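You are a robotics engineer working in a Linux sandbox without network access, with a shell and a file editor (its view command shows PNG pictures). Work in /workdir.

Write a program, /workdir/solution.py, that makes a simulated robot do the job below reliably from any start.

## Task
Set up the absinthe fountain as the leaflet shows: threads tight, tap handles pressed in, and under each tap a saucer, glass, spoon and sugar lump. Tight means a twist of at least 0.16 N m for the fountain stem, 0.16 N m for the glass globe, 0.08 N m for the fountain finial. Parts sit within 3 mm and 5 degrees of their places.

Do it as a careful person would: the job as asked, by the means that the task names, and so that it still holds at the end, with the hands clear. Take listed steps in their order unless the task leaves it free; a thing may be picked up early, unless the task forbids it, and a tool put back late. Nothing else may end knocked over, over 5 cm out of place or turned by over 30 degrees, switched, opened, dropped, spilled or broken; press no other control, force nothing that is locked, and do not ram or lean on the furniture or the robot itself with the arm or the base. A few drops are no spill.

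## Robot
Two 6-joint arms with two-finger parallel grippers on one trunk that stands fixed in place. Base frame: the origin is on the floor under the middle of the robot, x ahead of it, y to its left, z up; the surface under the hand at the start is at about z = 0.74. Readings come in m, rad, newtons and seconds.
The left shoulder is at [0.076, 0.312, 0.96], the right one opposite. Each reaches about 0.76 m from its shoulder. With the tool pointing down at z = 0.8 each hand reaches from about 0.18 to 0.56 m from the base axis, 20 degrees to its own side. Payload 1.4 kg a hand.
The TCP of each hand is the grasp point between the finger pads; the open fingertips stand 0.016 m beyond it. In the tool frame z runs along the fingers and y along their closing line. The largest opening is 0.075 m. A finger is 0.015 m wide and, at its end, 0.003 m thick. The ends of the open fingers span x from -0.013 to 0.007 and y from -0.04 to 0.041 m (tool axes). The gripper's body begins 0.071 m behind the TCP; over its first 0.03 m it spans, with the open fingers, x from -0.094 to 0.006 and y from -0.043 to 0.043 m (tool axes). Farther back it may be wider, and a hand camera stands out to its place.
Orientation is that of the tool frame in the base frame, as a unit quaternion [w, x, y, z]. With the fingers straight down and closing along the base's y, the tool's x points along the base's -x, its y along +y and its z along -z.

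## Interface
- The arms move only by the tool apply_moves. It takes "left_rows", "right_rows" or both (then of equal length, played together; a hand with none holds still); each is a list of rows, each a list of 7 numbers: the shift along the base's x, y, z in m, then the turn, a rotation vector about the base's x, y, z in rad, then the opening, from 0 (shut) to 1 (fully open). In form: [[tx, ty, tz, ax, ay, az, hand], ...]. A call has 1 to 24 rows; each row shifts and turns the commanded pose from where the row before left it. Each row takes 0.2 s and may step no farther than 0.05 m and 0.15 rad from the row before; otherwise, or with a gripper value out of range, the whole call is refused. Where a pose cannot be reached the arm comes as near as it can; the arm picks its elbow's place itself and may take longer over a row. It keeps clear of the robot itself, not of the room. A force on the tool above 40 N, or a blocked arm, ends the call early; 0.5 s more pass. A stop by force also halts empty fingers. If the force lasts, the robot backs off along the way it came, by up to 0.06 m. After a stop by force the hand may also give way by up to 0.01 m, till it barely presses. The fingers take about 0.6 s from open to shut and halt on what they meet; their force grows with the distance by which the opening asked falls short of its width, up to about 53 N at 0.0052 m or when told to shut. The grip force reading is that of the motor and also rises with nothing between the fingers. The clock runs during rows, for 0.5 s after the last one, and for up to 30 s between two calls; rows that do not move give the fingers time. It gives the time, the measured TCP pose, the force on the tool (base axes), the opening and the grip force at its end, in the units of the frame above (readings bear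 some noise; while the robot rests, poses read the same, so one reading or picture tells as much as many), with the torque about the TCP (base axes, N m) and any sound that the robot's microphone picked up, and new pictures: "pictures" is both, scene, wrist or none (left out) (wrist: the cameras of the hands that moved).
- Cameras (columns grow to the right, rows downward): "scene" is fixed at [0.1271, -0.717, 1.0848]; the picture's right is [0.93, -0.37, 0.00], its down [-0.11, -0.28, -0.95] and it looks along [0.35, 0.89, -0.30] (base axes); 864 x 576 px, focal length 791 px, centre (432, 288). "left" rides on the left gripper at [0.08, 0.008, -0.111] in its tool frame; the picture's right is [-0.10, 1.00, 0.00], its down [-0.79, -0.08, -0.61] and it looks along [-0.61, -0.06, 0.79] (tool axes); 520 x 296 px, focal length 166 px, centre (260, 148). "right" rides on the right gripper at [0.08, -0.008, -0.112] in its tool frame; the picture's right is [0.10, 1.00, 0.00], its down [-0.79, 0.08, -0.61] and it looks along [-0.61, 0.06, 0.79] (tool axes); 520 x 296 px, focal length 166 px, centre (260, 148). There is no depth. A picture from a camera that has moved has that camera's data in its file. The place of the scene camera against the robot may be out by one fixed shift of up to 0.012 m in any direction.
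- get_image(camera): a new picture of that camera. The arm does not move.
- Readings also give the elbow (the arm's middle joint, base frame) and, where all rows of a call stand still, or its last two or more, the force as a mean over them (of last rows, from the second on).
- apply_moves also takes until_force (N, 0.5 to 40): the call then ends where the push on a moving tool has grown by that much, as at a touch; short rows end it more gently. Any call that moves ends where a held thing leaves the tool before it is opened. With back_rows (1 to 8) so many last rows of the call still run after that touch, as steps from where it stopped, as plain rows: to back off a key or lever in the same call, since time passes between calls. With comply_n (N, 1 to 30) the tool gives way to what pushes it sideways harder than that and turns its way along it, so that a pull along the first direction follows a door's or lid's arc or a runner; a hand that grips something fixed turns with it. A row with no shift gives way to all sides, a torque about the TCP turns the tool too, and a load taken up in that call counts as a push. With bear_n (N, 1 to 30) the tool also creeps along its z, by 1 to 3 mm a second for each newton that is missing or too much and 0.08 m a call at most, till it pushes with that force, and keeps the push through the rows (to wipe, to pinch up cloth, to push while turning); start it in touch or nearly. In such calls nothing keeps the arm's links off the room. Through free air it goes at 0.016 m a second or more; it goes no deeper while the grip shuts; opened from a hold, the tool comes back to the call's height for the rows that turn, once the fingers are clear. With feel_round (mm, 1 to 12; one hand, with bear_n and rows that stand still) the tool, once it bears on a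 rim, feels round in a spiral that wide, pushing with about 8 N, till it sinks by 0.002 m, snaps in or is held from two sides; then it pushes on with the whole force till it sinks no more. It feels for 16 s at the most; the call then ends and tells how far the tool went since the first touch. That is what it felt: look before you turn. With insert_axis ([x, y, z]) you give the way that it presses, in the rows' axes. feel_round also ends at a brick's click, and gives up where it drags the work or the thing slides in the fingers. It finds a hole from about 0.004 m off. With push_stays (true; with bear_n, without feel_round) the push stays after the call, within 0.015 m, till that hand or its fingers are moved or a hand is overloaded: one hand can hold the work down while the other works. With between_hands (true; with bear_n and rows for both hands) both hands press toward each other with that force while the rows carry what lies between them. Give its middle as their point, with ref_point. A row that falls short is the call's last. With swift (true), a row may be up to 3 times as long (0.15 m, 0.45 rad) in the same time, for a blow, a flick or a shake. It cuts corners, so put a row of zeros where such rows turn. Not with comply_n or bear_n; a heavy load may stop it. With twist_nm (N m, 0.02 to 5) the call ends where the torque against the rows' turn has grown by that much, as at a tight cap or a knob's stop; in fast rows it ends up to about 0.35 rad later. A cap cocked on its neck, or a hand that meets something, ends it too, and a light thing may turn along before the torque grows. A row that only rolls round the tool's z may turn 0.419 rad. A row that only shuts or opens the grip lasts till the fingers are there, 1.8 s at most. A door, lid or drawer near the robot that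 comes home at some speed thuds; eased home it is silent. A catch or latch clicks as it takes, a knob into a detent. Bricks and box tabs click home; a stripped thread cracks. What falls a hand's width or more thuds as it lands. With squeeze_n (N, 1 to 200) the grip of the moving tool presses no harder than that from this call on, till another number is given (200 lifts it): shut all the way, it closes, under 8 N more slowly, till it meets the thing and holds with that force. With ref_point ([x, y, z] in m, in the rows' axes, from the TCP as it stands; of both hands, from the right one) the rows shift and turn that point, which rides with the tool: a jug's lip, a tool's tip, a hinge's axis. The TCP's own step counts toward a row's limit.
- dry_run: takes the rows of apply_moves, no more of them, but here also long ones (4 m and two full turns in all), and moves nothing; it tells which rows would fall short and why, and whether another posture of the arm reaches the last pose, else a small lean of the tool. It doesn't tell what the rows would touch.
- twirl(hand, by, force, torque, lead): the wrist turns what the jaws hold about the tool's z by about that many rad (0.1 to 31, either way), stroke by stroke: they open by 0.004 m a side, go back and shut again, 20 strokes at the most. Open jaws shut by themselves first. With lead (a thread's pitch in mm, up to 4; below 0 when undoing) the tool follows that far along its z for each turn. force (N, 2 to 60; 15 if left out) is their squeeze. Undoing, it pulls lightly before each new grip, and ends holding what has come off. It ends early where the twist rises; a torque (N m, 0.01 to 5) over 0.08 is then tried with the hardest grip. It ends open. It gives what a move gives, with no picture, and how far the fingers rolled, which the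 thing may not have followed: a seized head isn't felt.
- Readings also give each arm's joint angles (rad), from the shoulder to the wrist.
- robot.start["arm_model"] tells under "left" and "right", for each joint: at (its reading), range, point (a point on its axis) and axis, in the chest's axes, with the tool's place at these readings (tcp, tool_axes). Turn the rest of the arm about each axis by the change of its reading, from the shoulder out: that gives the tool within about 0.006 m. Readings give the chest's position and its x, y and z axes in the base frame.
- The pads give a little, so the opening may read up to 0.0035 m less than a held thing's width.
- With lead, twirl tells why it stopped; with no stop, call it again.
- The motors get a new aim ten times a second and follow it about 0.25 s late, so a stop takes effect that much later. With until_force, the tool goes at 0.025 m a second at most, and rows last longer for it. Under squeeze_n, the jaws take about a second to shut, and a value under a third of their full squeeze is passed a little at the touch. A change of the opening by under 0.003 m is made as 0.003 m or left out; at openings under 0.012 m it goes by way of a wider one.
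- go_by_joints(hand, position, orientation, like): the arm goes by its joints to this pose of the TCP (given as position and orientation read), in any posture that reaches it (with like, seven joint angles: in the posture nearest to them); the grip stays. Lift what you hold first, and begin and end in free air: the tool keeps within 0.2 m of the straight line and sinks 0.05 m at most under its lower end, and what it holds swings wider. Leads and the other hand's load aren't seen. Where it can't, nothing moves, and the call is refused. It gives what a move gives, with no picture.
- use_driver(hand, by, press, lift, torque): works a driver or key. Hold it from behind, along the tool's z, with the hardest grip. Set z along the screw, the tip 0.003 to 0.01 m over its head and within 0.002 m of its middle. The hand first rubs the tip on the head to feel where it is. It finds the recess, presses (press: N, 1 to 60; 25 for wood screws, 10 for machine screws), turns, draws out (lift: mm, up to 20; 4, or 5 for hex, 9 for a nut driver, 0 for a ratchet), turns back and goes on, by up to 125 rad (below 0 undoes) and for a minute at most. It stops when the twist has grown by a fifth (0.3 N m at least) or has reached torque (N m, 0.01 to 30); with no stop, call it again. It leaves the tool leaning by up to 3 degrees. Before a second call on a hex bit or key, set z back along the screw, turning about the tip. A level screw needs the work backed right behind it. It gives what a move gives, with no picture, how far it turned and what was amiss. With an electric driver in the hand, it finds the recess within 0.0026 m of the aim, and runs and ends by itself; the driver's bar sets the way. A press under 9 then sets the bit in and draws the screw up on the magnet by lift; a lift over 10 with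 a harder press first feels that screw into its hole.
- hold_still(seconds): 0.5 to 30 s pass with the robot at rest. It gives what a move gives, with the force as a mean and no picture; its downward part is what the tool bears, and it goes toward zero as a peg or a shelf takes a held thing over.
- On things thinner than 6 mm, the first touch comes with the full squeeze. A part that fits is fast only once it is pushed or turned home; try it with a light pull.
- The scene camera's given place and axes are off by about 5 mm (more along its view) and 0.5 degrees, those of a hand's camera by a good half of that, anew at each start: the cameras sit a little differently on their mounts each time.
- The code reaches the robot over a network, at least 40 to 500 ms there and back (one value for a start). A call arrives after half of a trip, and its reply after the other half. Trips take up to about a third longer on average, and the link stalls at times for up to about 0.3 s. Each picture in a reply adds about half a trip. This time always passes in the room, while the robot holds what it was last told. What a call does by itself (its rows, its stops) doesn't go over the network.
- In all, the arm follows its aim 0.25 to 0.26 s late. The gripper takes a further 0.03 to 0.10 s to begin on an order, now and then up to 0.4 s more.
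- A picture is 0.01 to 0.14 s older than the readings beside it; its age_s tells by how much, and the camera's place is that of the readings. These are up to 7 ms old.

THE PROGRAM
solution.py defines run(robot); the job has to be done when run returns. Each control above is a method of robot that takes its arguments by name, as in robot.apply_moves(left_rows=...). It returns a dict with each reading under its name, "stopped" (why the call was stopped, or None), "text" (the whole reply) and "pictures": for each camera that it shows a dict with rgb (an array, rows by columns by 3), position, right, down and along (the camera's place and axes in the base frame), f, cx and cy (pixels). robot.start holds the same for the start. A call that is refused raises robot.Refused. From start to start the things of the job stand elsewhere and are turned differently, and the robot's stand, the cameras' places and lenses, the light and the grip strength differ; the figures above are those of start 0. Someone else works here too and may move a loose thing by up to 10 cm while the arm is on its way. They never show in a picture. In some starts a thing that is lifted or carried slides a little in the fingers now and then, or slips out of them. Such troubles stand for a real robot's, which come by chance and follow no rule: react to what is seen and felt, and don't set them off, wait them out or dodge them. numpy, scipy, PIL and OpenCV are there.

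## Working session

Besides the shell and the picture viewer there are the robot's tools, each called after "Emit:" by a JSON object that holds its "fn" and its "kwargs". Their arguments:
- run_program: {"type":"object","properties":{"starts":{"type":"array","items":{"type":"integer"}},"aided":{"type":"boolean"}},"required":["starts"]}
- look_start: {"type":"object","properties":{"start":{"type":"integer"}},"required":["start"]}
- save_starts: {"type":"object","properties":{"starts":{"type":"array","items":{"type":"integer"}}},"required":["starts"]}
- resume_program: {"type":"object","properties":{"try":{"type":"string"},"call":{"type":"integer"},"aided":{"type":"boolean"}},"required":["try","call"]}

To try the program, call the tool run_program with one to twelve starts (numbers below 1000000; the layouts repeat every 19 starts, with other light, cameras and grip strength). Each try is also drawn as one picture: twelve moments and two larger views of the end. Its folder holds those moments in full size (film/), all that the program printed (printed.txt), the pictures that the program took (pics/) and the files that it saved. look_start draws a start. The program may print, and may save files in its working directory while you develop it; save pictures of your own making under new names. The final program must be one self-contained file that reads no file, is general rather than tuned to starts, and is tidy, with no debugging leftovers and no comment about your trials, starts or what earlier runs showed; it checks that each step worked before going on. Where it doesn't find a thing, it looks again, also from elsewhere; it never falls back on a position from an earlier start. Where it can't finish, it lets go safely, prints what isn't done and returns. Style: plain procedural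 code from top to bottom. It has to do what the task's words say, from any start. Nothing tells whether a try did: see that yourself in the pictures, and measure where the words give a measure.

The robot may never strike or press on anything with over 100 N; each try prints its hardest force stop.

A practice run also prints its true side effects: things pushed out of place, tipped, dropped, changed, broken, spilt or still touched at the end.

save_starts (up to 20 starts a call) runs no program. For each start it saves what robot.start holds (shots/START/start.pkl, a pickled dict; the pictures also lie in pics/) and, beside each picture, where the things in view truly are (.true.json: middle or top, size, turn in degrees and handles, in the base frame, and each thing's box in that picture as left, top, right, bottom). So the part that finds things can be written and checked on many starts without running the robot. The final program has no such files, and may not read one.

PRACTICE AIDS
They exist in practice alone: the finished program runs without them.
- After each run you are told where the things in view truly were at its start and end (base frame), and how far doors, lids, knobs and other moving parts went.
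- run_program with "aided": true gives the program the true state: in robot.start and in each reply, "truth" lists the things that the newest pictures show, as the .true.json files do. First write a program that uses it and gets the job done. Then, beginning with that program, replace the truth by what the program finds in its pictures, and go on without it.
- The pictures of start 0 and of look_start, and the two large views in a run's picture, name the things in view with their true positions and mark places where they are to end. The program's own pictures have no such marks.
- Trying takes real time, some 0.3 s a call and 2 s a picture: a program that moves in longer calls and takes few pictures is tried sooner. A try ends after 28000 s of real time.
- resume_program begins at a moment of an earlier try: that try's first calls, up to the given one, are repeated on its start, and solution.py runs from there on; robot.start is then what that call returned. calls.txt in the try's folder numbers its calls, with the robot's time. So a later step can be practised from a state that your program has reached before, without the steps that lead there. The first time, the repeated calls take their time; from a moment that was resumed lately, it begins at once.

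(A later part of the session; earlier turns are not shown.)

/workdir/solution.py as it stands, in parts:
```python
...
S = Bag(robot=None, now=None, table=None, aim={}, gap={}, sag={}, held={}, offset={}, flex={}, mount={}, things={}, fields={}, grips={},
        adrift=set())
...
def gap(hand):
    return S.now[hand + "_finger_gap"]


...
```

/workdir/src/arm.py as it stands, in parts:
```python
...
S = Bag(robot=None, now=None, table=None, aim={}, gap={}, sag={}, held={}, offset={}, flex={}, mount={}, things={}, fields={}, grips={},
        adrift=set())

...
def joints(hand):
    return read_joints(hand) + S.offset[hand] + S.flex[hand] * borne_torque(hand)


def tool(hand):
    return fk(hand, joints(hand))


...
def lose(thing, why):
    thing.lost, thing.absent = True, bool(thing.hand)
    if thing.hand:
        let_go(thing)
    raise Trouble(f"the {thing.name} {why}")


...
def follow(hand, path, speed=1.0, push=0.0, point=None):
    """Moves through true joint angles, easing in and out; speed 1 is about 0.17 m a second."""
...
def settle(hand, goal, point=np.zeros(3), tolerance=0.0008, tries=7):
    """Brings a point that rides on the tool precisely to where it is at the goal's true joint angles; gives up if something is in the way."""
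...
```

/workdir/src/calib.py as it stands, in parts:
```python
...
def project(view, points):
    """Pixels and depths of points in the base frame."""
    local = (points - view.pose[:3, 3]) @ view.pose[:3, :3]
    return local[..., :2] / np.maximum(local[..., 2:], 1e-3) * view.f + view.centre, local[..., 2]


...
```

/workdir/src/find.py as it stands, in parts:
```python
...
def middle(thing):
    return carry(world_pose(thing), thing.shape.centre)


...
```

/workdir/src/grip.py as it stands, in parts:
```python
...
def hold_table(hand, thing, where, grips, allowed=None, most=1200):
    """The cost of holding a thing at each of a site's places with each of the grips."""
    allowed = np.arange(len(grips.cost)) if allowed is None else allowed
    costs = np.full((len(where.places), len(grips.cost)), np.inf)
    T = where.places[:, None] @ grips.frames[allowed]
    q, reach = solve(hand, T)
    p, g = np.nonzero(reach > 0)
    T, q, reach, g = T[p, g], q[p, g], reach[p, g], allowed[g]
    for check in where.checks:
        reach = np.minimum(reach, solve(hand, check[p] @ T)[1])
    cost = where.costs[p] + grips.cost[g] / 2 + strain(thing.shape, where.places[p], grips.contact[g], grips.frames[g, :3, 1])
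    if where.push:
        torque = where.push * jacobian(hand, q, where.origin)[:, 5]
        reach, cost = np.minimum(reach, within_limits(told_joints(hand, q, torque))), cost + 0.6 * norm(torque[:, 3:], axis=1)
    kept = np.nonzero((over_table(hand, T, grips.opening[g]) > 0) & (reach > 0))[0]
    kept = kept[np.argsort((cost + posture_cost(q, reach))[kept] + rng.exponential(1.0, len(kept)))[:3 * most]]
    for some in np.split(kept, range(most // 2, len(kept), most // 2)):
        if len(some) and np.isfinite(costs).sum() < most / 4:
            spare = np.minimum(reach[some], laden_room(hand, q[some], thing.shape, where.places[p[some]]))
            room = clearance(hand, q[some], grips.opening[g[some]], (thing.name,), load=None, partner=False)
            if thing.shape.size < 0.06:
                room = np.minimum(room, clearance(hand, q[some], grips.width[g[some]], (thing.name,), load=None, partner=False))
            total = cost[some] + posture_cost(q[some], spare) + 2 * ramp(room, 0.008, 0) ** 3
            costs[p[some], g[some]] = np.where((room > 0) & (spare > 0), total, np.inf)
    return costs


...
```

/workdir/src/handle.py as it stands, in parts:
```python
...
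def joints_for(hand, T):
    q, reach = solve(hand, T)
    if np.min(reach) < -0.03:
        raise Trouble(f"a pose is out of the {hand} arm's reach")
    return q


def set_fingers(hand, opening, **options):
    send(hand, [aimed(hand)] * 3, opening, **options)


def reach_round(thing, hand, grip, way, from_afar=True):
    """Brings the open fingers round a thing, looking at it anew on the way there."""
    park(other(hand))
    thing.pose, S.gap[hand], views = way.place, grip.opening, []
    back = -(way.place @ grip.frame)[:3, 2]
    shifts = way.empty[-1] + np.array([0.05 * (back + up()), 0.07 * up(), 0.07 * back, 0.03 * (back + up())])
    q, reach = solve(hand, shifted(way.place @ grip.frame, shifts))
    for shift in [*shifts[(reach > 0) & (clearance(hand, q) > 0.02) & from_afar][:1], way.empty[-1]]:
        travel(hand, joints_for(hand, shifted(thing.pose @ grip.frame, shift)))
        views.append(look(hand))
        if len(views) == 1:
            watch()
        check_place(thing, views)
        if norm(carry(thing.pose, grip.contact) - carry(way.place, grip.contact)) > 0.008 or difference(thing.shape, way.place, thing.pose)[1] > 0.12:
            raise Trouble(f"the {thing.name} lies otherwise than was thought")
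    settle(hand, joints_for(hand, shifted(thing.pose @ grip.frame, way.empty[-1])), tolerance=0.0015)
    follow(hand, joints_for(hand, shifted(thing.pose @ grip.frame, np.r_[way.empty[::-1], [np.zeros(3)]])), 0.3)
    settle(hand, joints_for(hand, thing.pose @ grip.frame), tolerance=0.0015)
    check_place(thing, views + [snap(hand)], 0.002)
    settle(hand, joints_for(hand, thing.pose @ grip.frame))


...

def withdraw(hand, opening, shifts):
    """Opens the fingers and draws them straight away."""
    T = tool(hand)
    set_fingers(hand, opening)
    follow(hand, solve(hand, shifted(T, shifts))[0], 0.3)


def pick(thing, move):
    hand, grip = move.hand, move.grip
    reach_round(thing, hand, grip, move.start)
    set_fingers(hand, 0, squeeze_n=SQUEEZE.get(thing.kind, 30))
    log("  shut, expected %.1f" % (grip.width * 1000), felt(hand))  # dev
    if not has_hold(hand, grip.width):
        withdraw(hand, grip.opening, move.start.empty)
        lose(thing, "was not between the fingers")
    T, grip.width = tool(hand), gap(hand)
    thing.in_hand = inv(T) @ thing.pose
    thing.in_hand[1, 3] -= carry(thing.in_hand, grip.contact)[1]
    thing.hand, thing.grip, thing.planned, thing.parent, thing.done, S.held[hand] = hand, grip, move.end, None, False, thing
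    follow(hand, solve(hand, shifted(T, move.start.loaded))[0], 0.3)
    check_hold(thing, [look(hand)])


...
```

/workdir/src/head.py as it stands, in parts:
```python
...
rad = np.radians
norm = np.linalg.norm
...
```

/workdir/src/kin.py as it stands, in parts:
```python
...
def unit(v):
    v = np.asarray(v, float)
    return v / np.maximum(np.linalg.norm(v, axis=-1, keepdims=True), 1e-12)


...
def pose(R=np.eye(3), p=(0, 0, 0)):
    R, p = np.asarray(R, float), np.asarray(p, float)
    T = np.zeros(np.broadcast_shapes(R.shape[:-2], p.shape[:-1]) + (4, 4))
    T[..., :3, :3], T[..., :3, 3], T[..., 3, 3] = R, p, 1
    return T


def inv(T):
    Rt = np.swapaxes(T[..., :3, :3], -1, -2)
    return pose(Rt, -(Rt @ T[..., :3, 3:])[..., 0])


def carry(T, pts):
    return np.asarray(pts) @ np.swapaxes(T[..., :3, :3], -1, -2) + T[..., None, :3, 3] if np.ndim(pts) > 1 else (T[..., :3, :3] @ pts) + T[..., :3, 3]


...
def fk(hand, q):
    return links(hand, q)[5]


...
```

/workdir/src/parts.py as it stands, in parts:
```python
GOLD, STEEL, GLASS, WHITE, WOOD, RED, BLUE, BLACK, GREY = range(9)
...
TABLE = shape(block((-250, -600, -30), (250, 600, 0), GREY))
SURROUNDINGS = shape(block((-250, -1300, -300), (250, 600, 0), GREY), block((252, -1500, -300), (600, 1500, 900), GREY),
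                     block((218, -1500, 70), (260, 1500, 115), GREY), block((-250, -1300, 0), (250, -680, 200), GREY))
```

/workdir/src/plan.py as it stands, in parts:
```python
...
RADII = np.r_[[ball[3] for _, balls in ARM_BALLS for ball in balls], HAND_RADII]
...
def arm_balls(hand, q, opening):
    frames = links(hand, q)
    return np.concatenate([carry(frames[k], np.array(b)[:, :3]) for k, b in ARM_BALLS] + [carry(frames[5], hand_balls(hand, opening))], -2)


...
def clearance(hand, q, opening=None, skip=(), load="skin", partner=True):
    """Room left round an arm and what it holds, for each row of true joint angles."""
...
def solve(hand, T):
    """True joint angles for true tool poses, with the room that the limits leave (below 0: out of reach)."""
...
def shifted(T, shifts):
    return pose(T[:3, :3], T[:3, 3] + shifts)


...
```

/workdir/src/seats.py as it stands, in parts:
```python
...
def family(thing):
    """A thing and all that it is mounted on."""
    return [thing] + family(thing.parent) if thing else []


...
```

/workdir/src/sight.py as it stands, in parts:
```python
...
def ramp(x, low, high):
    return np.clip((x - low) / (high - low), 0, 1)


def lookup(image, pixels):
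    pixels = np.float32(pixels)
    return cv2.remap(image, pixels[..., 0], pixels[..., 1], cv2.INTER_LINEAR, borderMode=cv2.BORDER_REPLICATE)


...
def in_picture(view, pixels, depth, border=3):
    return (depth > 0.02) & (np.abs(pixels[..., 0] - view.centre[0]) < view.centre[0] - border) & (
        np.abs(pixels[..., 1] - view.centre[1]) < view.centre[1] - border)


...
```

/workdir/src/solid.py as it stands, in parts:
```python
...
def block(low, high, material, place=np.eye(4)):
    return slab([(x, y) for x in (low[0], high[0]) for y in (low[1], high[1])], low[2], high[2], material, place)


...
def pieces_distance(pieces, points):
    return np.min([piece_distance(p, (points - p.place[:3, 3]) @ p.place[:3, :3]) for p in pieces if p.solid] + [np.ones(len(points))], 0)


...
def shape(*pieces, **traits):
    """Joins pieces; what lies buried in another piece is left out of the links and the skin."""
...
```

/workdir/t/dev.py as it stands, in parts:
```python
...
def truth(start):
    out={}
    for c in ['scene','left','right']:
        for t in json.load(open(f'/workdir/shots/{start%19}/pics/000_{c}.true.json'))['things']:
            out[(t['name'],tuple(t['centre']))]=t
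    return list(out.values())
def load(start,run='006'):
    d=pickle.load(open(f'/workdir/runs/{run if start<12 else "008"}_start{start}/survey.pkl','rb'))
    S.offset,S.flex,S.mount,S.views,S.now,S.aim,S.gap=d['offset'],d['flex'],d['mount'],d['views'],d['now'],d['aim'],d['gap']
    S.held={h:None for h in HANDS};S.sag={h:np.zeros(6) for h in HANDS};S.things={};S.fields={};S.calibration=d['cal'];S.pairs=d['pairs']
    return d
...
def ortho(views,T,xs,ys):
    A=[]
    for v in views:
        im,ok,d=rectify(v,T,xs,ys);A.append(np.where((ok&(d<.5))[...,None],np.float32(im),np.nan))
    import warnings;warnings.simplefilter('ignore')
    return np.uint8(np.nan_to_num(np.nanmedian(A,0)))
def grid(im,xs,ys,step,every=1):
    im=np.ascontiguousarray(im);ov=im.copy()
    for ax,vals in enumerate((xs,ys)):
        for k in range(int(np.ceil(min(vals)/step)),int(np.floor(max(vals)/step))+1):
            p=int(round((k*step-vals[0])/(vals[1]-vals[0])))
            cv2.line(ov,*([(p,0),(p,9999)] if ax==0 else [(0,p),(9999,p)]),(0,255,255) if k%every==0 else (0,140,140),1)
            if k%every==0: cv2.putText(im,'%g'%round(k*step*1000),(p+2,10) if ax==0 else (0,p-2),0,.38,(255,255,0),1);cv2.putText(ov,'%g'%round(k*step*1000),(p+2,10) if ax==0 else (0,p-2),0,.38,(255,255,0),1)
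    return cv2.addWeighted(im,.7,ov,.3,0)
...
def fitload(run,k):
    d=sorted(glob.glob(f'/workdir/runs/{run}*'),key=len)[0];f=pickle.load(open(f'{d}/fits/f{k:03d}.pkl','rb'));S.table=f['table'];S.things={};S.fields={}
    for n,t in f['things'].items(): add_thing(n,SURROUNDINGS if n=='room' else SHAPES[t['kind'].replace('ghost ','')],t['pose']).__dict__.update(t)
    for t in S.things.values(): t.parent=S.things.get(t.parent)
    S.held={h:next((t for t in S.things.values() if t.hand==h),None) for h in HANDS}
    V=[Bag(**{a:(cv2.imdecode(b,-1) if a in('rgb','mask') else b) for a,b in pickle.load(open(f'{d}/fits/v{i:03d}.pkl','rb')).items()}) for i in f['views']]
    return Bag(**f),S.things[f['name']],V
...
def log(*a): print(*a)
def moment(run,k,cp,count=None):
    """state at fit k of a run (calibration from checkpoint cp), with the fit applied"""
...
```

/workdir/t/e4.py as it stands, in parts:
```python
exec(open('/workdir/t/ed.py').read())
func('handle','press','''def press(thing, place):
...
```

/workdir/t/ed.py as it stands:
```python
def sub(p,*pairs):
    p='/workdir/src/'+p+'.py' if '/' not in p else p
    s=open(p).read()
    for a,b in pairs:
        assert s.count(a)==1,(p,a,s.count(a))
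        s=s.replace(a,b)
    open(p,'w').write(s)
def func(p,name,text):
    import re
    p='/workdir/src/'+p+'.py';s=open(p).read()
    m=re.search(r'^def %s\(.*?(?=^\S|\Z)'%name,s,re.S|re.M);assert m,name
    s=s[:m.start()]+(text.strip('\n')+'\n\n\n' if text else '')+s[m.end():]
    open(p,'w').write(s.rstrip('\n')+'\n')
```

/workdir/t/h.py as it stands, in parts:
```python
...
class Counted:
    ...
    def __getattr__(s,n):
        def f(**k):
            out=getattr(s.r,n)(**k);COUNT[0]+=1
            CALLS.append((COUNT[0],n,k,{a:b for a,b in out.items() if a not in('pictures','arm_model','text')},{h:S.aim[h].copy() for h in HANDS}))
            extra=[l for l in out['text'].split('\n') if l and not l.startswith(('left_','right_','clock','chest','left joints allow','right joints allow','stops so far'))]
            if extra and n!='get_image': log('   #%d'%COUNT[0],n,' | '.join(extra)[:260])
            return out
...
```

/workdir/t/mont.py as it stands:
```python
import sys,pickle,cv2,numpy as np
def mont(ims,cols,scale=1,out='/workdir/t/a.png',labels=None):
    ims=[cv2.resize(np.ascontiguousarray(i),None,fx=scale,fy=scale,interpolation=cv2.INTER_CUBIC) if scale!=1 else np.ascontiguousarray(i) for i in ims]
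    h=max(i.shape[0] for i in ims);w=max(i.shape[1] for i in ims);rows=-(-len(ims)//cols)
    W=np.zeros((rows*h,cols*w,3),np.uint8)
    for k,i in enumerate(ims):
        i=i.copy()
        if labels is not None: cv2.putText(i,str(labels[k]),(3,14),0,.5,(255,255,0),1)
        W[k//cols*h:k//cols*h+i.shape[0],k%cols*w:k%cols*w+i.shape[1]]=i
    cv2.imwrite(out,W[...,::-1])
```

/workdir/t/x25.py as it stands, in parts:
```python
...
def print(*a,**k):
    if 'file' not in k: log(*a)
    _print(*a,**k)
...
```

```bash
cd /workdir; cat > t/b7.py <<'EOF'
exec(open('/workdir/t/dev.py').read())
np.set_printoptions(precision=3,suppress=True,linewidth=200)
for k in (188,192,196,200,204):
    f,th,V=moment('039_start26',k,'stock');h='right';q=joints(h);B=arm_balls(h,q,gap(h));L=S.things['leaflet']
    d=pieces_distance(L.shape.pieces,carry(inv(L.pose),B))-RADII;i=d.argmin()
    print(k,'tcp',tool(h)[:3,3],'z',tool(h)[:3,2],'x',tool(h)[:3,0],'least %.3f'%d[i],i,len(B),'ball',carry(inv(tool(h)),B[i]),RADII[i],'world',B[i],'all %.3f'%clearance(h,q,skip=('finial',))[0])
print(L.pose[:3,3],L.pose[:3,0],th.pose[:3,3])
for t in truth(26):
    if 'leaf' in t['name'] or 'finial' in t['name']: print(t)
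mont([V[-1].rgb,fitload('039_start26',196)[2][-1].rgb],2)
EOF
python3 t/b7.py
```

```text
188 tcp [ 0.606 -0.35   0.766] z [ 0.584 -0.021 -0.811] x [-0.811  0.031 -0.585] least 0.235 11 147 ball [-0.049 -0.    -0.166] 0.046 world [ 0.549 -0.348  0.93 ] all 0.014
192 tcp [ 0.616 -0.352  0.77 ] z [ 0.635 -0.033 -0.772] x [-0.771  0.021 -0.636] least 0.235 11 147 ball [-0.049 -0.    -0.166] 0.046 world [ 0.548 -0.348  0.929] all 0.012
196 tcp [ 0.6   -0.353  0.774] z [ 0.499 -0.037 -0.866] x [-0.866  0.009 -0.5  ] least 0.234 11 147 ball [-0.049 -0.    -0.166] 0.046 world [ 0.559 -0.347  0.943] all 0.013
200 tcp [ 0.606 -0.353  0.77 ] z [ 0.565 -0.038 -0.824] x [-0.824  0.005 -0.566] least 0.234 11 147 ball [-0.049 -0.    -0.166] 0.046 world [ 0.553 -0.347  0.935] all 0.012
204 tcp [ 0.621 -0.353  0.749] z [ 0.748 -0.023 -0.663] x [-0.663  0.023 -0.748] least 0.238 11 147 ball [-0.049 -0.    -0.166] 0.046 world [ 0.529 -0.35   0.896] all 0.002
[0.468 0.144 0.736] [ 0.999 -0.04  -0.006] [ 0.645 -0.353  0.743]
{'name': 'fountain finial', 'centre': [0.627, -0.338, 0.751], 'size': [0.022, 0.022, 0.033], 'yaw': -2.0, 'tilt': 90, 'foot_top_z': [0.74, 0.762], 'box': [216, 181, 224, 192]}
```

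View /workdir/t/a.png

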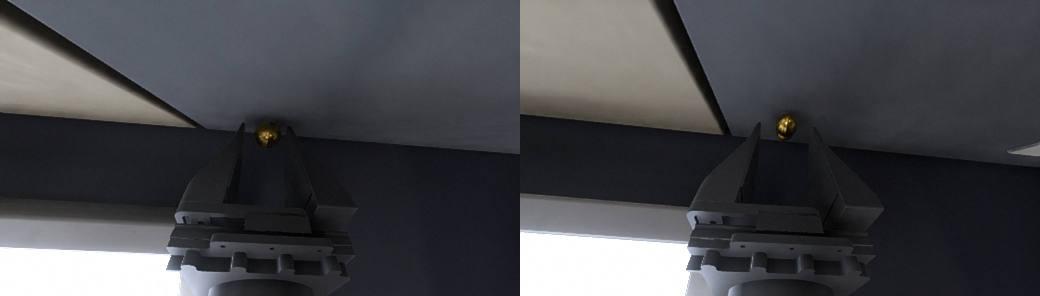

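```bash
cd /workdir; cat > t/b7.py <<'EOF'
exec(open('/workdir/t/dev.py').read())
np.set_printoptions(precision=1,suppress=True,linewidth=200)
C=pickle.load(open('runs/039_start26/calls.pkl','rb'))
f,th,V=moment('039_start26',188,'stock');h='right'
for c in C:
    o=c[3]
    if c[1]=='apply_moves' and 1720<o['clock']<1910 and norm(o['right_force'])>12:
        S.now=o;S.aim=c[4];T=tool(h);F=np.array(o['right_force']);M=np.array(o['right_moment']);r=np.cross(F,M)/(F@F)
        print(c[0],'tcp/table',carry(inv(S.table),T[:3,3])*1000,'line/table',carry(inv(S.table),T[:3,3]+r)*1000,'tool',r@T[:3,:3]*1000,'dir tool',unit(F)@T[:3,:3]*10,'corner/table',carry(inv(S.table)@T,np.array([-.094,.03,-.052]))*1000)
print(S.table[:3,3]*1000,S.table[:3,0]*1000)
EOF
python3 t/b7.py | head -12; python3 -c "
import cv2;im=cv2.imread('/workdir/shots/7/pics/000_scene.png');cv2.imwrite('/workdir/t/a.png',im)"
```

```text
1219 tcp/table [ 161.  -529.5   29.1] line/table [ 203.  -550.5  118.7] tool [-87.7 -20.4 -46.1] dir tool [ 4.5  0.7 -8.9] corner/table [ 205.6 -500.2  127.1]
1222 tcp/table [ 159.5 -528.7   31.8] line/table [ 203.2 -549.5  126.5] tool [-91.4 -19.8 -50.6] dir tool [ 4.6  1.3 -8.8] corner/table [ 205.3 -499.8  129.2]
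1252 tcp/table [ 171.1 -531.8   35.6] line/table [ 208.  -556.9  122.1] tool [-84.2 -25.6 -41.4] dir tool [ 4.   1.5 -9. ] corner/table [ 208.7 -501.2  136.1]
1253 tcp/table [ 171.5 -532.5   35.5] line/table [ 213.7 -556.   114.4] tool [-83.4 -23.9 -32. ] dir tool [ 3.3  1.1 -9.4] corner/table [ 209.3 -501.8  135.8]
1256 tcp/table [ 166.7 -530.9   34.3] line/table [ 200.9 -552.8  111.9] tool [-75.3 -21.6 -39.3] dir tool [ 4.4  0.8 -8.9] corner/table [ 208.3 -501.3  133.4]
1257 tcp/table [ 166.9 -531.3   33.8] line/table [ 211.6 -555.8  120.2] tool [-89.  -24.2 -39.5] dir tool [ 3.9  0.6 -9.2] corner/table [ 208.8 -501.5  132.8]
1285 tcp/table [ 155.  -532.    36.3] line/table [ 197.7 -553.2  123.6] tool [-81.6 -22.8 -52. ] dir tool [ 5.2  1.  -8.5] corner/table [ 208.6 -500.3  128.8]
1288 tcp/table [ 153.8 -531.5   39.3] line/table [ 200.1 -560.5  129.3] tool [-85.4 -30.  -53.7] dir tool [ 5.   1.1 -8.6] corner/table [ 208.1 -500.5  131.6]
1330 tcp/table [ 161.9 -531.5   33. ] line/table [ 207.5 -558.4  124.6] tool [-90.4 -28.4 -47.1] dir tool [ 4.4  1.  -8.9] corner/table [ 207.7 -499.9  129.6]
1333 tcp/table [ 159.8 -531.9   36.7] line/table [ 191.8 -560.6  120.8] tool [-73.7 -29.9 -51. ] dir tool [ 5.3  1.3 -8.4] corner/table [ 207.5 -500.5  132.5]
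[457.5 182.9 735.6] [999.7 -20.8 -13. ]
```

View /workdir/t/a.png

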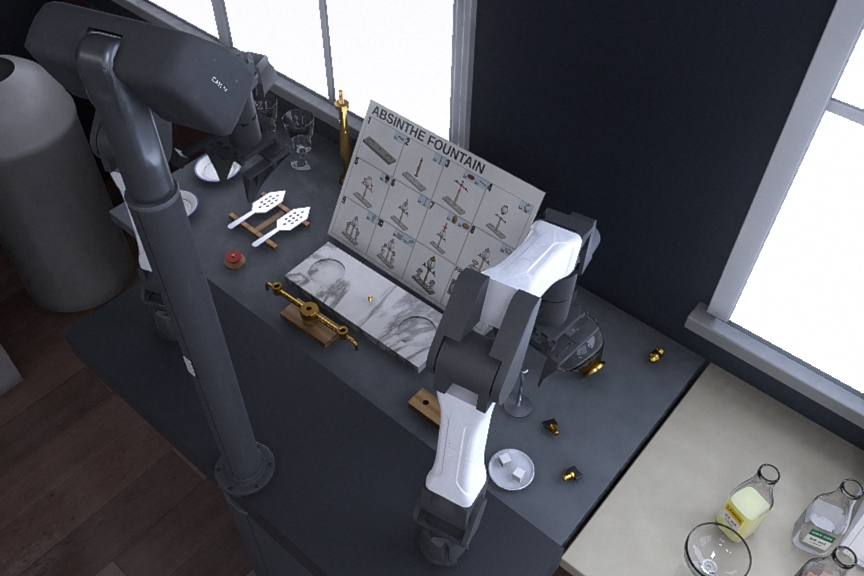

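```bash
cd /workdir; cat > t/b8.py <<'EOF'
exec(open('/workdir/t/dev.py').read())
xs=np.arange(.17,.29,.001);zs=np.arange(.17,.04,-.001);ims=[];labs=[]
for run in ('039_start26','039_start19','039_start22','039_start32'):
    S.table=pickle.load(open(f'runs/{run}/cp_stock.pkl','rb'))['table']
    V=[Bag(**{a:(cv2.imdecode(b,-1) if a in('rgb','mask') else b) for a,b in v.items()}) for v in pickle.load(open(f'runs/{run}/views.pkl','rb'))]
    V+=[Bag(**{a:(cv2.imdecode(b,-1) if a in('rgb','mask') else b) for a,b in pickle.load(open(f,'rb')).items()}) for f in sorted(glob.glob(f'runs/{run}/fits/v*.pkl'))]
    for ys in (np.linspace(-.75,-.57,12),np.linspace(.2,.55,12)):
        G=np.stack(np.meshgrid(xs,ys,zs,indexing='ij'),-1);P=carry(S.table,G.reshape(-1,3));A=np.zeros(G.shape[:-1]);W=A+0.
        for v in V:
            g=cv2.GaussianBlur(np.log(np.float32(v.rgb).mean(2)+15),(0,0),.6);m=np.minimum(np.hypot(cv2.Sobel(g,-1,1,0),cv2.Sobel(g,-1,0,1)),.8)
            u,d=project(v,P);ok=in_picture(v,u,d)&(d<.45);u=u.reshape(len(xs),-1,2);w=(ok*(lookup(v.mask,u).ravel()==0)/(d*d+.01)).reshape(A.shape)
            A+=w*lookup(m,u).reshape(A.shape);W+=w
        I=(A.sum(1)/(W.sum(1)+1e-6)).T;I=np.uint8(255*(I-I.min())/(np.ptp(I)+1e-9));I=cv2.resize(np.dstack([I]*3),None,fx=2.5,fy=2.5)
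        ims.append(grid(I,np.linspace(xs[0],xs[-1],I.shape[1]),np.linspace(zs[0],zs[-1],I.shape[0]),.02))
mont(ims,4)
EOF
time python3 t/b8.py
```

```text
real	0m54.115s
user	0m53.001s
sys	0m0.781s
```

View /workdir/t/a.png

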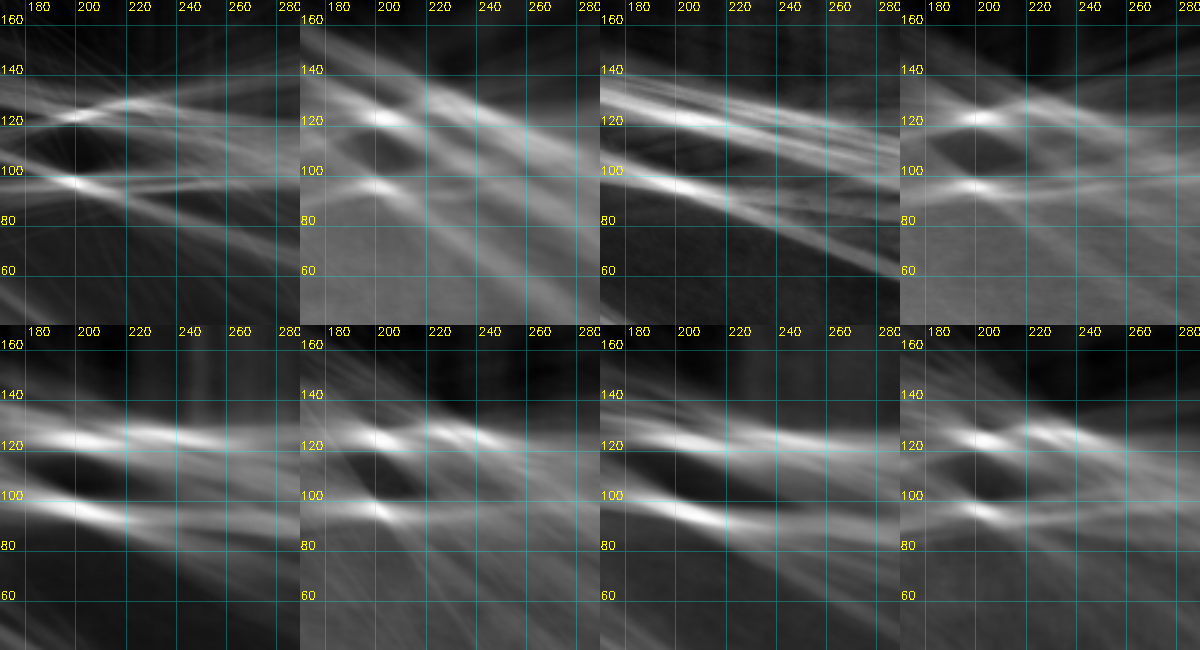

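```bash
cd /workdir; cat > t/b9.py <<'EOF'
exec(open('/workdir/t/dev.py').read())
ims=[]
for run in ('039_start26','039_start22','039_start32'):
    S.table=pickle.load(open(f'runs/{run}/cp_stock.pkl','rb'))['table']
    V=[Bag(**{a:(cv2.imdecode(b,-1) if a in('rgb','mask') else b) for a,b in v.items()}) for v in pickle.load(open(f'runs/{run}/views.pkl','rb'))]
    V+=[Bag(**{a:(cv2.imdecode(b,-1) if a in('rgb','mask') else b) for a,b in pickle.load(open(f,'rb')).items()}) for f in sorted(glob.glob(f'runs/{run}/fits/v*.pkl'))][::2]
    xs=np.arange(.8,-.8,-.0013);ys=np.arange(.28,.0,-.0013)
    T=S.table@pose(np.array([[0,0,1.],[1,0,0],[0,1,0]]),(.2,0,0))
    ims.append(grid(ortho(V,T,xs,ys),xs,ys,.1))
mont(ims,1)
EOF
time python3 t/b9.py
```

```text
bash:  9904 Killed                     python3 t/b9.py

real	0m25.647s
user	0m19.156s
sys	0m5.457s
```

View /workdir/t/a.png

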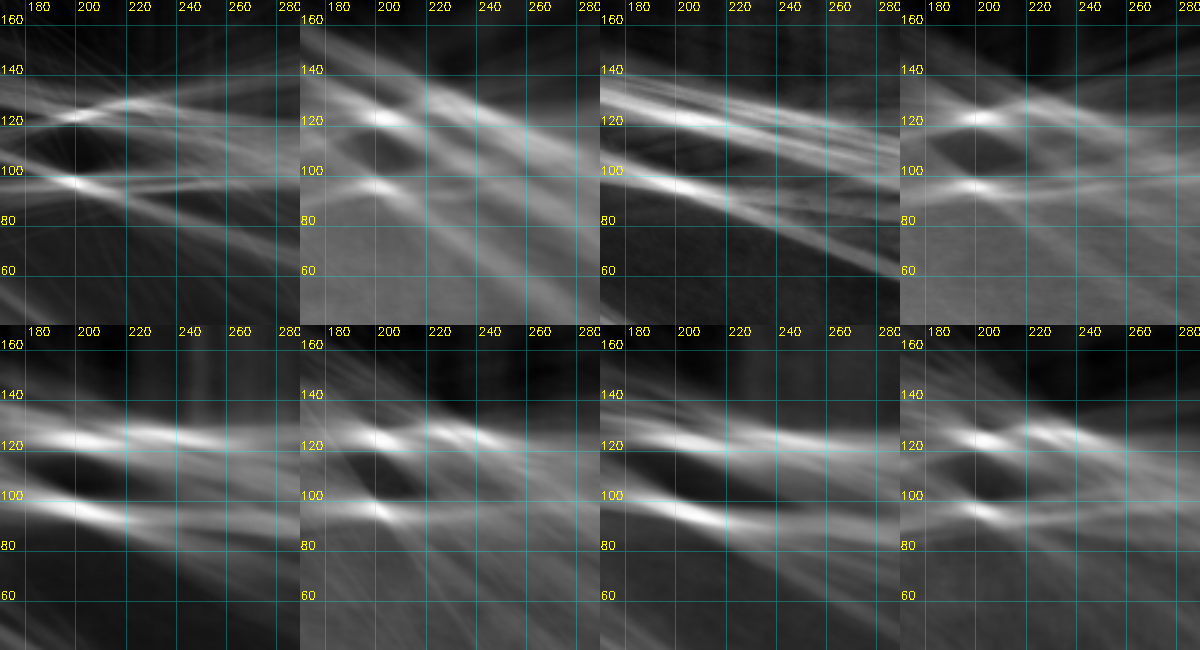

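```bash
cd /workdir; sed -i 's/\[::2\]$/[::5]/; s/-.0013)/-.002)/g' t/b9.py; time python3 t/b9.py
```

```text
real	0m14.740s
user	0m12.105s
sys	0m2.202s
```

View /workdir/t/a.png

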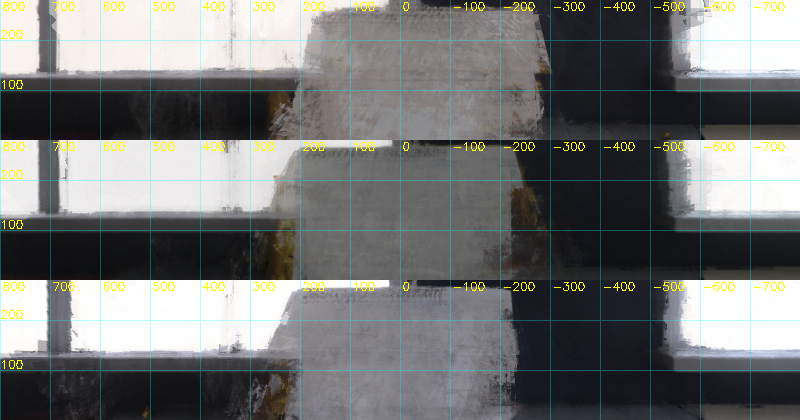

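```bash
cd /workdir; cat > /tmp/e.py <<'EOF'
exec(open('/workdir/t/ed.py').read())
sub('parts',('''block((252, -1500, -300), (600, 1500, 900), GREY),
                     block((218, -1500, 70), (260, 1500, 115), GREY), block((-250, -1300, 0), (250, -680, 200), GREY))''',
'''block((252, -1500, -300), (600, 1500, 900), GREY),
                     block((-250, -1300, 0), (250, -680, 200), GREY),
                     *[block((x, start, low), (260, end, high), GREY) for start, end in ((-1500, -520), (-40, 1500))
                       for x, low, high in ((198, 94, 126), (222, 126, 900))])'''))
sub('arm',("        adrift=set())","        adrift=set(), failures=[])"))
sub('grip',('''    if where.push:
''','''    for failed in S.failures:
        cost = cost + 2 * ramp(norm((T - failed)[:, :3] * (1, 1, 1, 5), axis=(1, 2)), 0.7, 0.2)
    if where.push:
'''))
sub('handle',('''    follow(hand, joints_for(hand, shifted(thing.pose @ grip.frame, np.r_[way.empty[::-1], [np.zeros(3)]])), 0.3)
    settle(hand, joints_for(hand, thing.pose @ grip.frame), tolerance=0.0015)
''','''    stopped = follow(hand, joints_for(hand, shifted(thing.pose @ grip.frame, np.r_[way.empty[::-1], [np.zeros(3)]])), 0.3)
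    goal = joints_for(hand, thing.pose @ grip.frame)
    if stopped or not settle(hand, goal, tolerance=0.0015) and norm((tool(hand) - fk(hand, goal))[:3, 3]) > 0.004:
        give_up_grip(thing, hand, grip, way, "could not be reached")
'''),
('''        withdraw(hand, grip.opening, move.start.empty)
        lose(thing, "was not between the fingers")
''','''        give_up_grip(thing, hand, grip, move.start, "was not between the fingers")
'''),
('''def reach_round(''','''def withdraw(hand, opening, shifts):
    """Opens the fingers and draws them straight away."""
    T = tool(hand)
    set_fingers(hand, opening)
    follow(hand, solve(hand, shifted(T, shifts))[0], 0.3)


def give_up_grip(thing, hand, grip, way, why):
    """Backs away from a thing, which is then to be looked for anew and taken another way."""
    S.failures.append(thing.pose @ grip.frame)
    withdraw(hand, grip.opening, way.empty)
    lose(family(thing)[-1], why)


def reach_round('''),
('''0.004


def withdraw(hand, opening, shifts):
    """Opens the fingers and draws them straight away."""
    T = tool(hand)
    set_fingers(hand, opening)
    follow(hand, solve(hand, shifted(T, shifts))[0], 0.3)
''','0.004\n'))
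EOF
python3 /tmp/e.py; cat t/a5.py | head -30; cat t/g8.py; for k in 19 22 24; do echo $k; awk '/===== (saucer|glass|spoon|sugar)/{n=$3 $4} /  off /{print $1,n,$0}  /checkpoint sugar2/{n="REV"} /REVIEW|TROUBLE.*sits/' runs/039_start$k/log.txt | sed 's/ [0-9]* *off//; s/  */ /g' | cut -d' ' -f2- | tr '\n' ';'; echo; done
```

```text
import pickle,re,sys,numpy as np
np.set_printoptions(precision=1,suppress=True,linewidth=200)
run=sys.argv[1];kind=sys.argv[2]
import glob
for d in sorted(glob.glob(f'runs/{run}_start*'),key=lambda s:int(s.split('start')[1])):
    try: D=pickle.load(open(d+'/truth.pkl','rb'))
    except: continue
    L=open(d+'/log.txt').read()
    allT={}
    for n,a,b,T in D:
        for t in T: allT[(t['name'],tuple(np.round(t['centre'],2)))]=t
    for n,a,b,T in D:
        if not n.startswith(kind): continue
        blk=L.split('===== '+n)[-1].split('=====')[0]
        pl=[t for t in allT.values() if 'plinth' in t['name']][0];y=np.radians(pl['yaw']);ax=np.array([np.cos(y),np.sin(y)]);ax*=-np.sign(ax[1])
        nom=np.array(pl['centre'][:2])+ax*.1175*(1 if n[-1]=='1' else -1)
        near=lambda k,T:min((t for t in T if t['name'].endswith(k)),key=lambda t:np.linalg.norm(np.array(t['centre'][:2])-nom))
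        me=near(kind.replace('sugar','lump'),T);c=np.array(me['centre'][:2])
        if kind=='spoon': yy=np.radians(me['yaw']);u=np.array([np.cos(yy),np.sin(yy)]);c=c+.0319*u*np.sign(u[0])
        par={'glass':'saucer','spoon':'glass','sugar':'glass'}.get(kind)
        first=[x for x in D if x[0]==(par or 'q')+n[-2:]]
        p=np.array(near(par,first[0][3])['centre'][:2]) if par else nom
        g=lambda k:' '.join(re.sub(r'\s+',' ',m) for m in re.findall(k+r' (\[.*?\])',blk))
        print(d.split('start')[1],n,blk.split()[0][0],re.search(r'p\d+/\d+|p-?\d+/-?\d+',blk).group(),'nom',(c-nom)*1000,'par',(c-p)*1000,'| crept',g('crept'),'cent',g('centred'),'hand',g('handed'),'off',g(' off'))
exec(open('/workdir/t/dev.py').read())
class Picked(Exception): pass
def pick(thing,move): raise Picked(thing,move)
for s in eval(sys.argv[1]):
    found(s);pl=S.things['plinth'];J={h:rest_joints(h) for h in HANDS};joints=lambda h:J[h]
    if pl.pose[1,0]>0: pl.pose=pl.pose@at(turn=(0,0,180))
    for n,p,seat in STEPS:
        t=S.things[n];par=S.things[p];t0=time.process_time();out=[]
        if n in sys.argv[2].split(',') or sys.argv[2]=='all':
            goal=seat_site(t,par,seat)
            for k in range(5):
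                log=lambda *a:None;told=lambda m:''
                try: fetch(t,goal)
                except Picked as e: th,m=e.args
                except Trouble as e: out.append('NONE');break
                pit=lambda w:np.degrees(np.arcsin(-(w.place@m.grip.frame)[2,2]))
                Q=lambda w,sh:solve(m.hand,shifted(w.place@m.grip.frame,sh))[0]
                th.pose=m.start.place;th.in_hand=inv(m.grip.frame);S.held[m.hand]=th;J[m.hand]=Q(m.start,m.start.loaded[-1]);S.gap[m.hand]=S.now[m.hand+'_finger_gap']=m.grip.width
                r=plan_route(m.hand,Q(m.end,m.end.loaded[-1]),.027);S.held[m.hand]=None;J[m.hand]=rest_joints(m.hand)
                out.append('%s%s c%.1f z%.0f p%.0f/%.0f%s'%(th.name+' ' if th is not t else '',m.hand[0],m.cost,m.grip.contact[2]*1000,pit(m.start),pit(m.end),' NOROUTE'*(r is None)))
                th.pose=m.end.place
                if m.site is goal: break
            if len(out)>1 or sys.argv[2]!='all' or 'NO' in out[0] or m.cost>7: print('%2d %-9s %4.1fs %s'%(s,n,time.process_time()-t0,' => '.join(out)),flush=True)
        t.pose=par.pose@seat;t.parent=par
        if n=='finial': del S.things[n];par.kind='crowned lid';par.shape=SHAPES[par.kind]
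19
[-0.8 -1.2 3.6] 1.0 deg;[ 0. -0.1 0.4] 0.0 deg;[ 0.1 -0.6 -0.3] 1.0 deg;[ 0.3 -0.4 -0.8] 0.6 deg;[0.9 2.7 0.4] 0.5 deg;[-0.2 2.8 -0.6] 0.8 deg;[ 1. 3.1 -0. ] 0.0 deg;[-0.5 -0.3 0.7] 0.5 deg;[-0.1 -1.2 -0.1] 1.3 deg;[ 0. -0.5 0.1] 1.0 deg;[-3.1 -0.9 0.6] 1.1 deg;[-3.2 -1.3 0.4] 0.3 deg;1553 TROUBLE the guard sits its place;[ 1.7 -0.1 -0.9] 1.9 deg;[-0.2 0.8 -0.2] 0.9 deg;[ 1.8 -0.9 0.2] 1.0 deg;[ 1.6 -0.6 0.1] 0.7 deg;saucer1 [-0.1 0.3 -0.5] 0.7 deg;saucer2 [-0. 0.4 -0.6] 1.5 deg;glass1 [-0.5 -0.5 0.9] 1.1 deg;glass1 [-1.2 -1.1 1.3] 0.5 deg;glass2 [-0.2 0.8 2.6] 0.2 deg;glass2 [-2.4 0.7 3.2] 2.7 deg;3037 TROUBLE the glass 2 sits its place;glass2 [-2.1 -1.2 3.6] 0.1 deg;glass2 [ 0.1 -0.8 1. ] 0.5 deg;spoon1 [-0.1 0.8 -0.2] 0.2 deg;spoon2 [ 3.4 -0.9 -2.4] 1.1 deg;spoon2 [-0. -0.7 -1.1] 0.3 deg;sugar1 [ 1.3 0.4 -0.4] 1.5 deg;sugar2 [-0.8 -1. -0.3] 1.1 deg;REV [-0.3 0.3 -1. ] 0.8 deg;REV [-1.5 -1.9 1.5] 0.1 deg;REV [-1.5 -1.6 2.9] 0.7 deg;REV [-0.6 1.5 -0.5] 0.6 deg;REV [ 0.9 1. -0.5] 1.4 deg;REV [-0.6 1.6 -0.3] 1.0 deg;REV [-2.1 0.2 0.8] 0.5 deg;REV [-1.4 0.7 1.5] 0.4 deg;3599 REVIEW the glass 2 sits its place;
22
[ 0.4 0.9 -1.5] 0.2 deg;[0.3 0.1 0.1] 0.1 deg;[ 0.6 -0.5 -0.2] 1.3 deg;[ 0.9 0.7 -1. ] 2.4 deg;[ 0.6 0.5 -0.6] 0.8 deg;[ 0.6 -0.5 -2.5] 0.9 deg;[-0. -1.4 0.2] 1.6 deg;[-2.8 0.1 -1.1] 0.4 deg;[ 0.4 -0.5 -0.3] 3.6 deg;1398 TROUBLE the handle 1 sits its place;[-0.8 -0.4 -0.8] 1.1 deg;[ 0.6 -0.9 0.4] 2.8 deg;[0.5 0.5 0.3] 2.8 deg;[-0.3 0.4 0.1] 1.6 deg;[ 0.3 2.3 -2. ] 1.2 deg;[ 0.5 1.9 -1.1] 0.2 deg;saucer1 [-0.1 0.6 -0.6] 0.6 deg;saucer2 [-0.9 -0.4 -1. ] 0.9 deg;glass1 [-1.7 1.7 1.7] 1.7 deg;glass1 [-1.1 0.4 1.1] 0.3 deg;glass2 [0.4 2.2 1.3] 1.0 deg;glass2 [-1.1 1. 0.6] 0.5 deg;spoon1 [ 0.8 -0.8 -0.8] 0.6 deg;spoon2 [ 2.2 -1.2 -0.2] 1.8 deg;spoon2 [ 1.9 -0.4 -0.3]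 0.6 deg;sugar1 [-0.1 0.5 -0.4] 1.8 deg;sugar2 [0.6 2.6 0.1] 1.1 deg;sugar2 [ 1.7 2.5 -0.1] 1.5 deg;3581 TROUBLE the sugar 2 sits its place;sugar2 [ 0.1 1.8 -0.7] 2.1 deg;sugar2 [-0.4 0.7 -0.3] 1.3 deg;REV [ 0.7 1.1 -0.2] 0.5 deg;REV [-3.4 0.1 2. ] 1.2 deg;REV [-2.4 0.5 2.4] 0.6 deg;REV [ 0.9 -3.1 -0.7] 1.7 deg;REV [ 0.7 -0.8 -0.3] 1.5 deg;REV [-1.4 1.2 0.2] 1.0 deg;REV [-0.8 1. -0.2] 1.5 deg;REV [-1.3 1.1 -1. ] 0.6 deg;REV [-1.3 1.4 -0.4] 0.3 deg;REV [-0.6 0.6 1.4] 0.0 deg;REV [ 2.2 -1.3 -0.6] 0.8 deg;REV [ 2.1 -1.2 -0.4] 0.7 deg;REV [-1.3 0.5 -0.6] 1.1 deg;
24
[-1. -1.6 2.8] 0.9 deg;[-0.2 -0.3 0.6] 0.3 deg;[ 0.5 0.2 -0.4] 1.0 deg;[ 0.1 -0.4 -0.3] 0.2 deg;[-2. 3.3 0.6] 1.4 deg;[-0.8 0.2 0.7] 0.6 deg;[1.2 0.3 0.5] 0.8 deg;[-0.9 0.2 -0.4] 0.7 deg;[-1.2 2.6 -1.3] 1.6 deg;[-0.8 0.4 0.3] 0.8 deg;[ 0.7 -0.5 1.2] 0.5 deg;saucer1 [-0.2 0.1 -1.2] 0.4 deg;saucer2 [-0.1 -1.7 0.6] 0.1 deg;glass1 [-0.4 0.8 0.7] 1.2 deg;glass1 [0.1 0.8 1.1] 1.2 deg;glass2 [-1.7 2.2 1.8] 0.7 deg;glass2 [-1.1 2.5 1.1] 0.9 deg;2782 TROUBLE the glass 2 sits its place;glass2 [-1.6 1.5 0.3] 0.4 deg;glass2 [0.5 2.3 1.3] 1.1 deg;spoon1 [-1.5 1.1 -0.6] 0.5 deg;spoon1 [-1.9 0.7 -0.4] 0.4 deg;2974 TROUBLE the spoon 1 sits its place;spoon1 [-1.1 -0.5 -0.4] 0.4 deg;spoon2 [-0.8 -0.7 -0.2] 0.8 deg;sugar1 [ 1. -1. -0.8] 1.6 deg;sugar2 [ 0.5 1.1 -0.2] 1.5 deg;REV [-2.4 -1.1 0.1] 1.5 deg;REV [-2. -0.7 -0.3] 1.2 deg;REV [ 2. -2.4 1. ] 1.8 deg;REV [ 1.2 -2.8 1.2] 2.0 deg;3433 REVIEW the glass 1 sits its place;REV [-0.1 0.5 0.2] 0.9 deg;REV [0.5 2.4 0.6] 1.2 deg;REV [-0.2 2.4 0.3] 0.9 deg;REV [-1.7 -1.5 -0.6] 0.2 deg;REV [-2.5 -2.7 -1.8] 0.7 deg;3519 REVIEW the spoon 2 sits its place;
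```

```bash
cd /workdir; cat t/x24.py; python3 - <<'EOF'
import json,glob
print(sorted({t['name'] for f in glob.glob('/workdir/shots/*/pics/*.true.json') for t in json.load(open(f))['things']}))
EOF
cat >> t/h.py <<'EOF'
TRUE={}
def remember(out):
    for t in out.get('truth') or []:
        k=t['name'].split()[-1];L=TRUE.setdefault(k,[]);c=np.array(t['centre'])
        L[:]=[u for u in L if k in('saucer','glass','spoon','lump','handle') and norm(np.array(u['centre'])-c)>.011]+[t]
def true_of(thing):
    L=TRUE.get({'sugar':'lump','crowned lid':'lid'}.get(thing.kind,thing.kind),[])
    if not L or 'plinth' not in TRUE: return None,None
    shift=np.array(TRUE['plinth'][0]['centre'])-middle(S.things['plinth']);t=min(L,key=lambda t:norm(np.array(t['centre'])-shift-middle(thing)));c=np.array(t['centre'][:2])
    if thing.kind=='spoon': y=rad(t['yaw']);u=np.array([np.cos(y),np.sin(y)]);c=c+.0319*u*np.sign(u[0])
    return c,t
_check_seat=check_seat
def check_seat(thing,*a):
    parent=thing.parent
    try: return _check_seat(thing,*a)
    finally:
        c,t=true_of(thing);p,_=true_of(parent)
        if c is not None and p is not None:
            o,pl=true_of(S.things['plinth']);y=rad(pl['yaw']);ax=np.array([np.cos(y),np.sin(y)]);ax*=-np.sign(ax[1]);n=thing.name[-1]
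            nom=o+ax*({'handle':.086}.get(thing.kind,.118))*{'1':1,'2':-1}.get(n,0)
            log('  TRUE',thing.name,'par',(c-(nom if thing.kind in('saucer','handle') else p))*1000,'nom',(c-nom)*1000,'z %.0f yaw %.0f tilt %s'%((t['centre'][2]-pl['centre'][2])*1000,(t.get('yaw',0)-pl['yaw']+45)%90-45,t.get('tilt')))
EOF
python3 - <<'EOF'
exec(open('/workdir/t/ed.py').read())
sub('/workdir/t/h.py',("out=getattr(s.r,n)(**k);COUNT[0]+=1","out=getattr(s.r,n)(**k);COUNT[0]+=1;remember(out)"),("'stops so far'))]","'stops so far','head pan'))]"))
EOF
time python3 t/g8.py "range(19)" stem,globe,finial,"glass 1","glass 2" 2>&1 | awk '{ if (/=>|NO/ || $0 ~ /c[7-9]\.|c1[0-9]\./) print }' | cut -c1-150
```

```text
def ghost_tower():
    ghosts={n:add_thing('ghost '+n,S.things[n].shape,np.eye(4)) for n,p,seat in STEPS[:2]+STEPS[3:6]}
    for n,p,seat in STEPS[:2]+STEPS[3:6]: ghosts[n].pose=(ghosts[p].pose if p in ghosts else S.things[p].pose)@seat;ghosts[n].since=1e9
def main(robot):
    restore(robot);ghost_tower();data=[]
    for n,p,seat in STEPS[9:]:
        try: install(n,p,seat)
        except (Trouble,Impasse) as e: log('FAILED',n,e);break
        t=S.things[n];first=len(SHOTS)
        if t.kind in('saucer','glass'):
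            V=glance(carry(t.pose,np.array([0,0,.015])),5 if t.kind=='glass' else 2,skip=[x.name for x in family(t)]);kept=t.pose;inspect(t,V);t.pose=kept
        T=truth_now();data.append((n,first,len(SHOTS),T));pickle.dump(data,open('truth.pkl','wb'))
        log(' '.join('%s %s %s/%s'%(x['name'].split()[-1],np.rint(np.array(x['centre'])*1000).astype(int),x.get('yaw'),x.get('tilt')) for x in T if x['name'].split()[-1] in('plinth',t.kind.replace('sugar','lump'))))
['absinthe glass', 'absinthe spoon', 'bistro saucer', 'fountain finial', 'fountain lid', 'fountain stem', 'glass globe', 'ice guard', 'marble plinth', 'rubber washer', 'sugar lump', 'tap bar']
 0 stem       2.1s l c1.4 z86 p66/65 => l c2.2 z99 p55/28
 1 stem       4.3s l c3.0 z94 p69/74 => l c2.1 z83 p64/21
 2 stem       2.9s l c4.8 z98 p51/76 => r c2.3 z96 p70/11
 3 finial     2.6s r c1.2 z17 p89/88 => r c1.2 z17 p59/31
 4 stem      16.9s glass 1 l c1.8 z92 p16/17 => l c3.3 z90 p54/21 => l c0.6 z206 p47/47
 4 globe      7.6s r c3.6 z2 p45/46 => l c2.9 z137 p24/44
 4 finial     3.4s l c1.9 z16 p78/77 => l c1.2 z17 p59/32
 7 finial     3.5s r c1.9 z19 p40/51 => r c0.4 z18 p88/88
 8 stem       4.5s l c7.2 z97 p49/16 => l c0.6 z80 p24/24
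 8 finial     3.3s l c2.4 z19 p78/80 => l c1.6 z17 p60/32
 9 stem       9.9s saucer 1 l c2.5 z15 p35/35 => glass 2 l c1.2 z88 p16/16 => NONE
 9 finial     2.2s l c4.3 z19 p65/65 => r c2.2 z18 p49/43
10 stem      27.9s glass 1 l c1.3 z94 p19/19 => l c3.3 z95 p52/26 => l c0.6 z205 p59/60
10 globe      7.1s r c2.9 z138 p17/41 => l c1.7 z137 p17/17
11 stem       5.2s l c2.1 z99 p61/76 => l c2.3 z99 p60/28
11 globe      4.6s r c4.1 z2 p41/44 => l c3.0 z137 p12/17
12 stem       5.2s l c2.2 z99 p61/21 => l c0.6 z206 p48/47
13 stem       9.6s l c3.3 z92 p62/52 => l c3.2 z138 p71/-0 => l c0.6 z206 p43/44
14 stem       9.4s l c8.3 z144 p28/23 => r c0.6 z206 p44/43
16 finial     0.9s NONE
real	4m11.623s
user	4m8.079s
sys	0m3.268s
```

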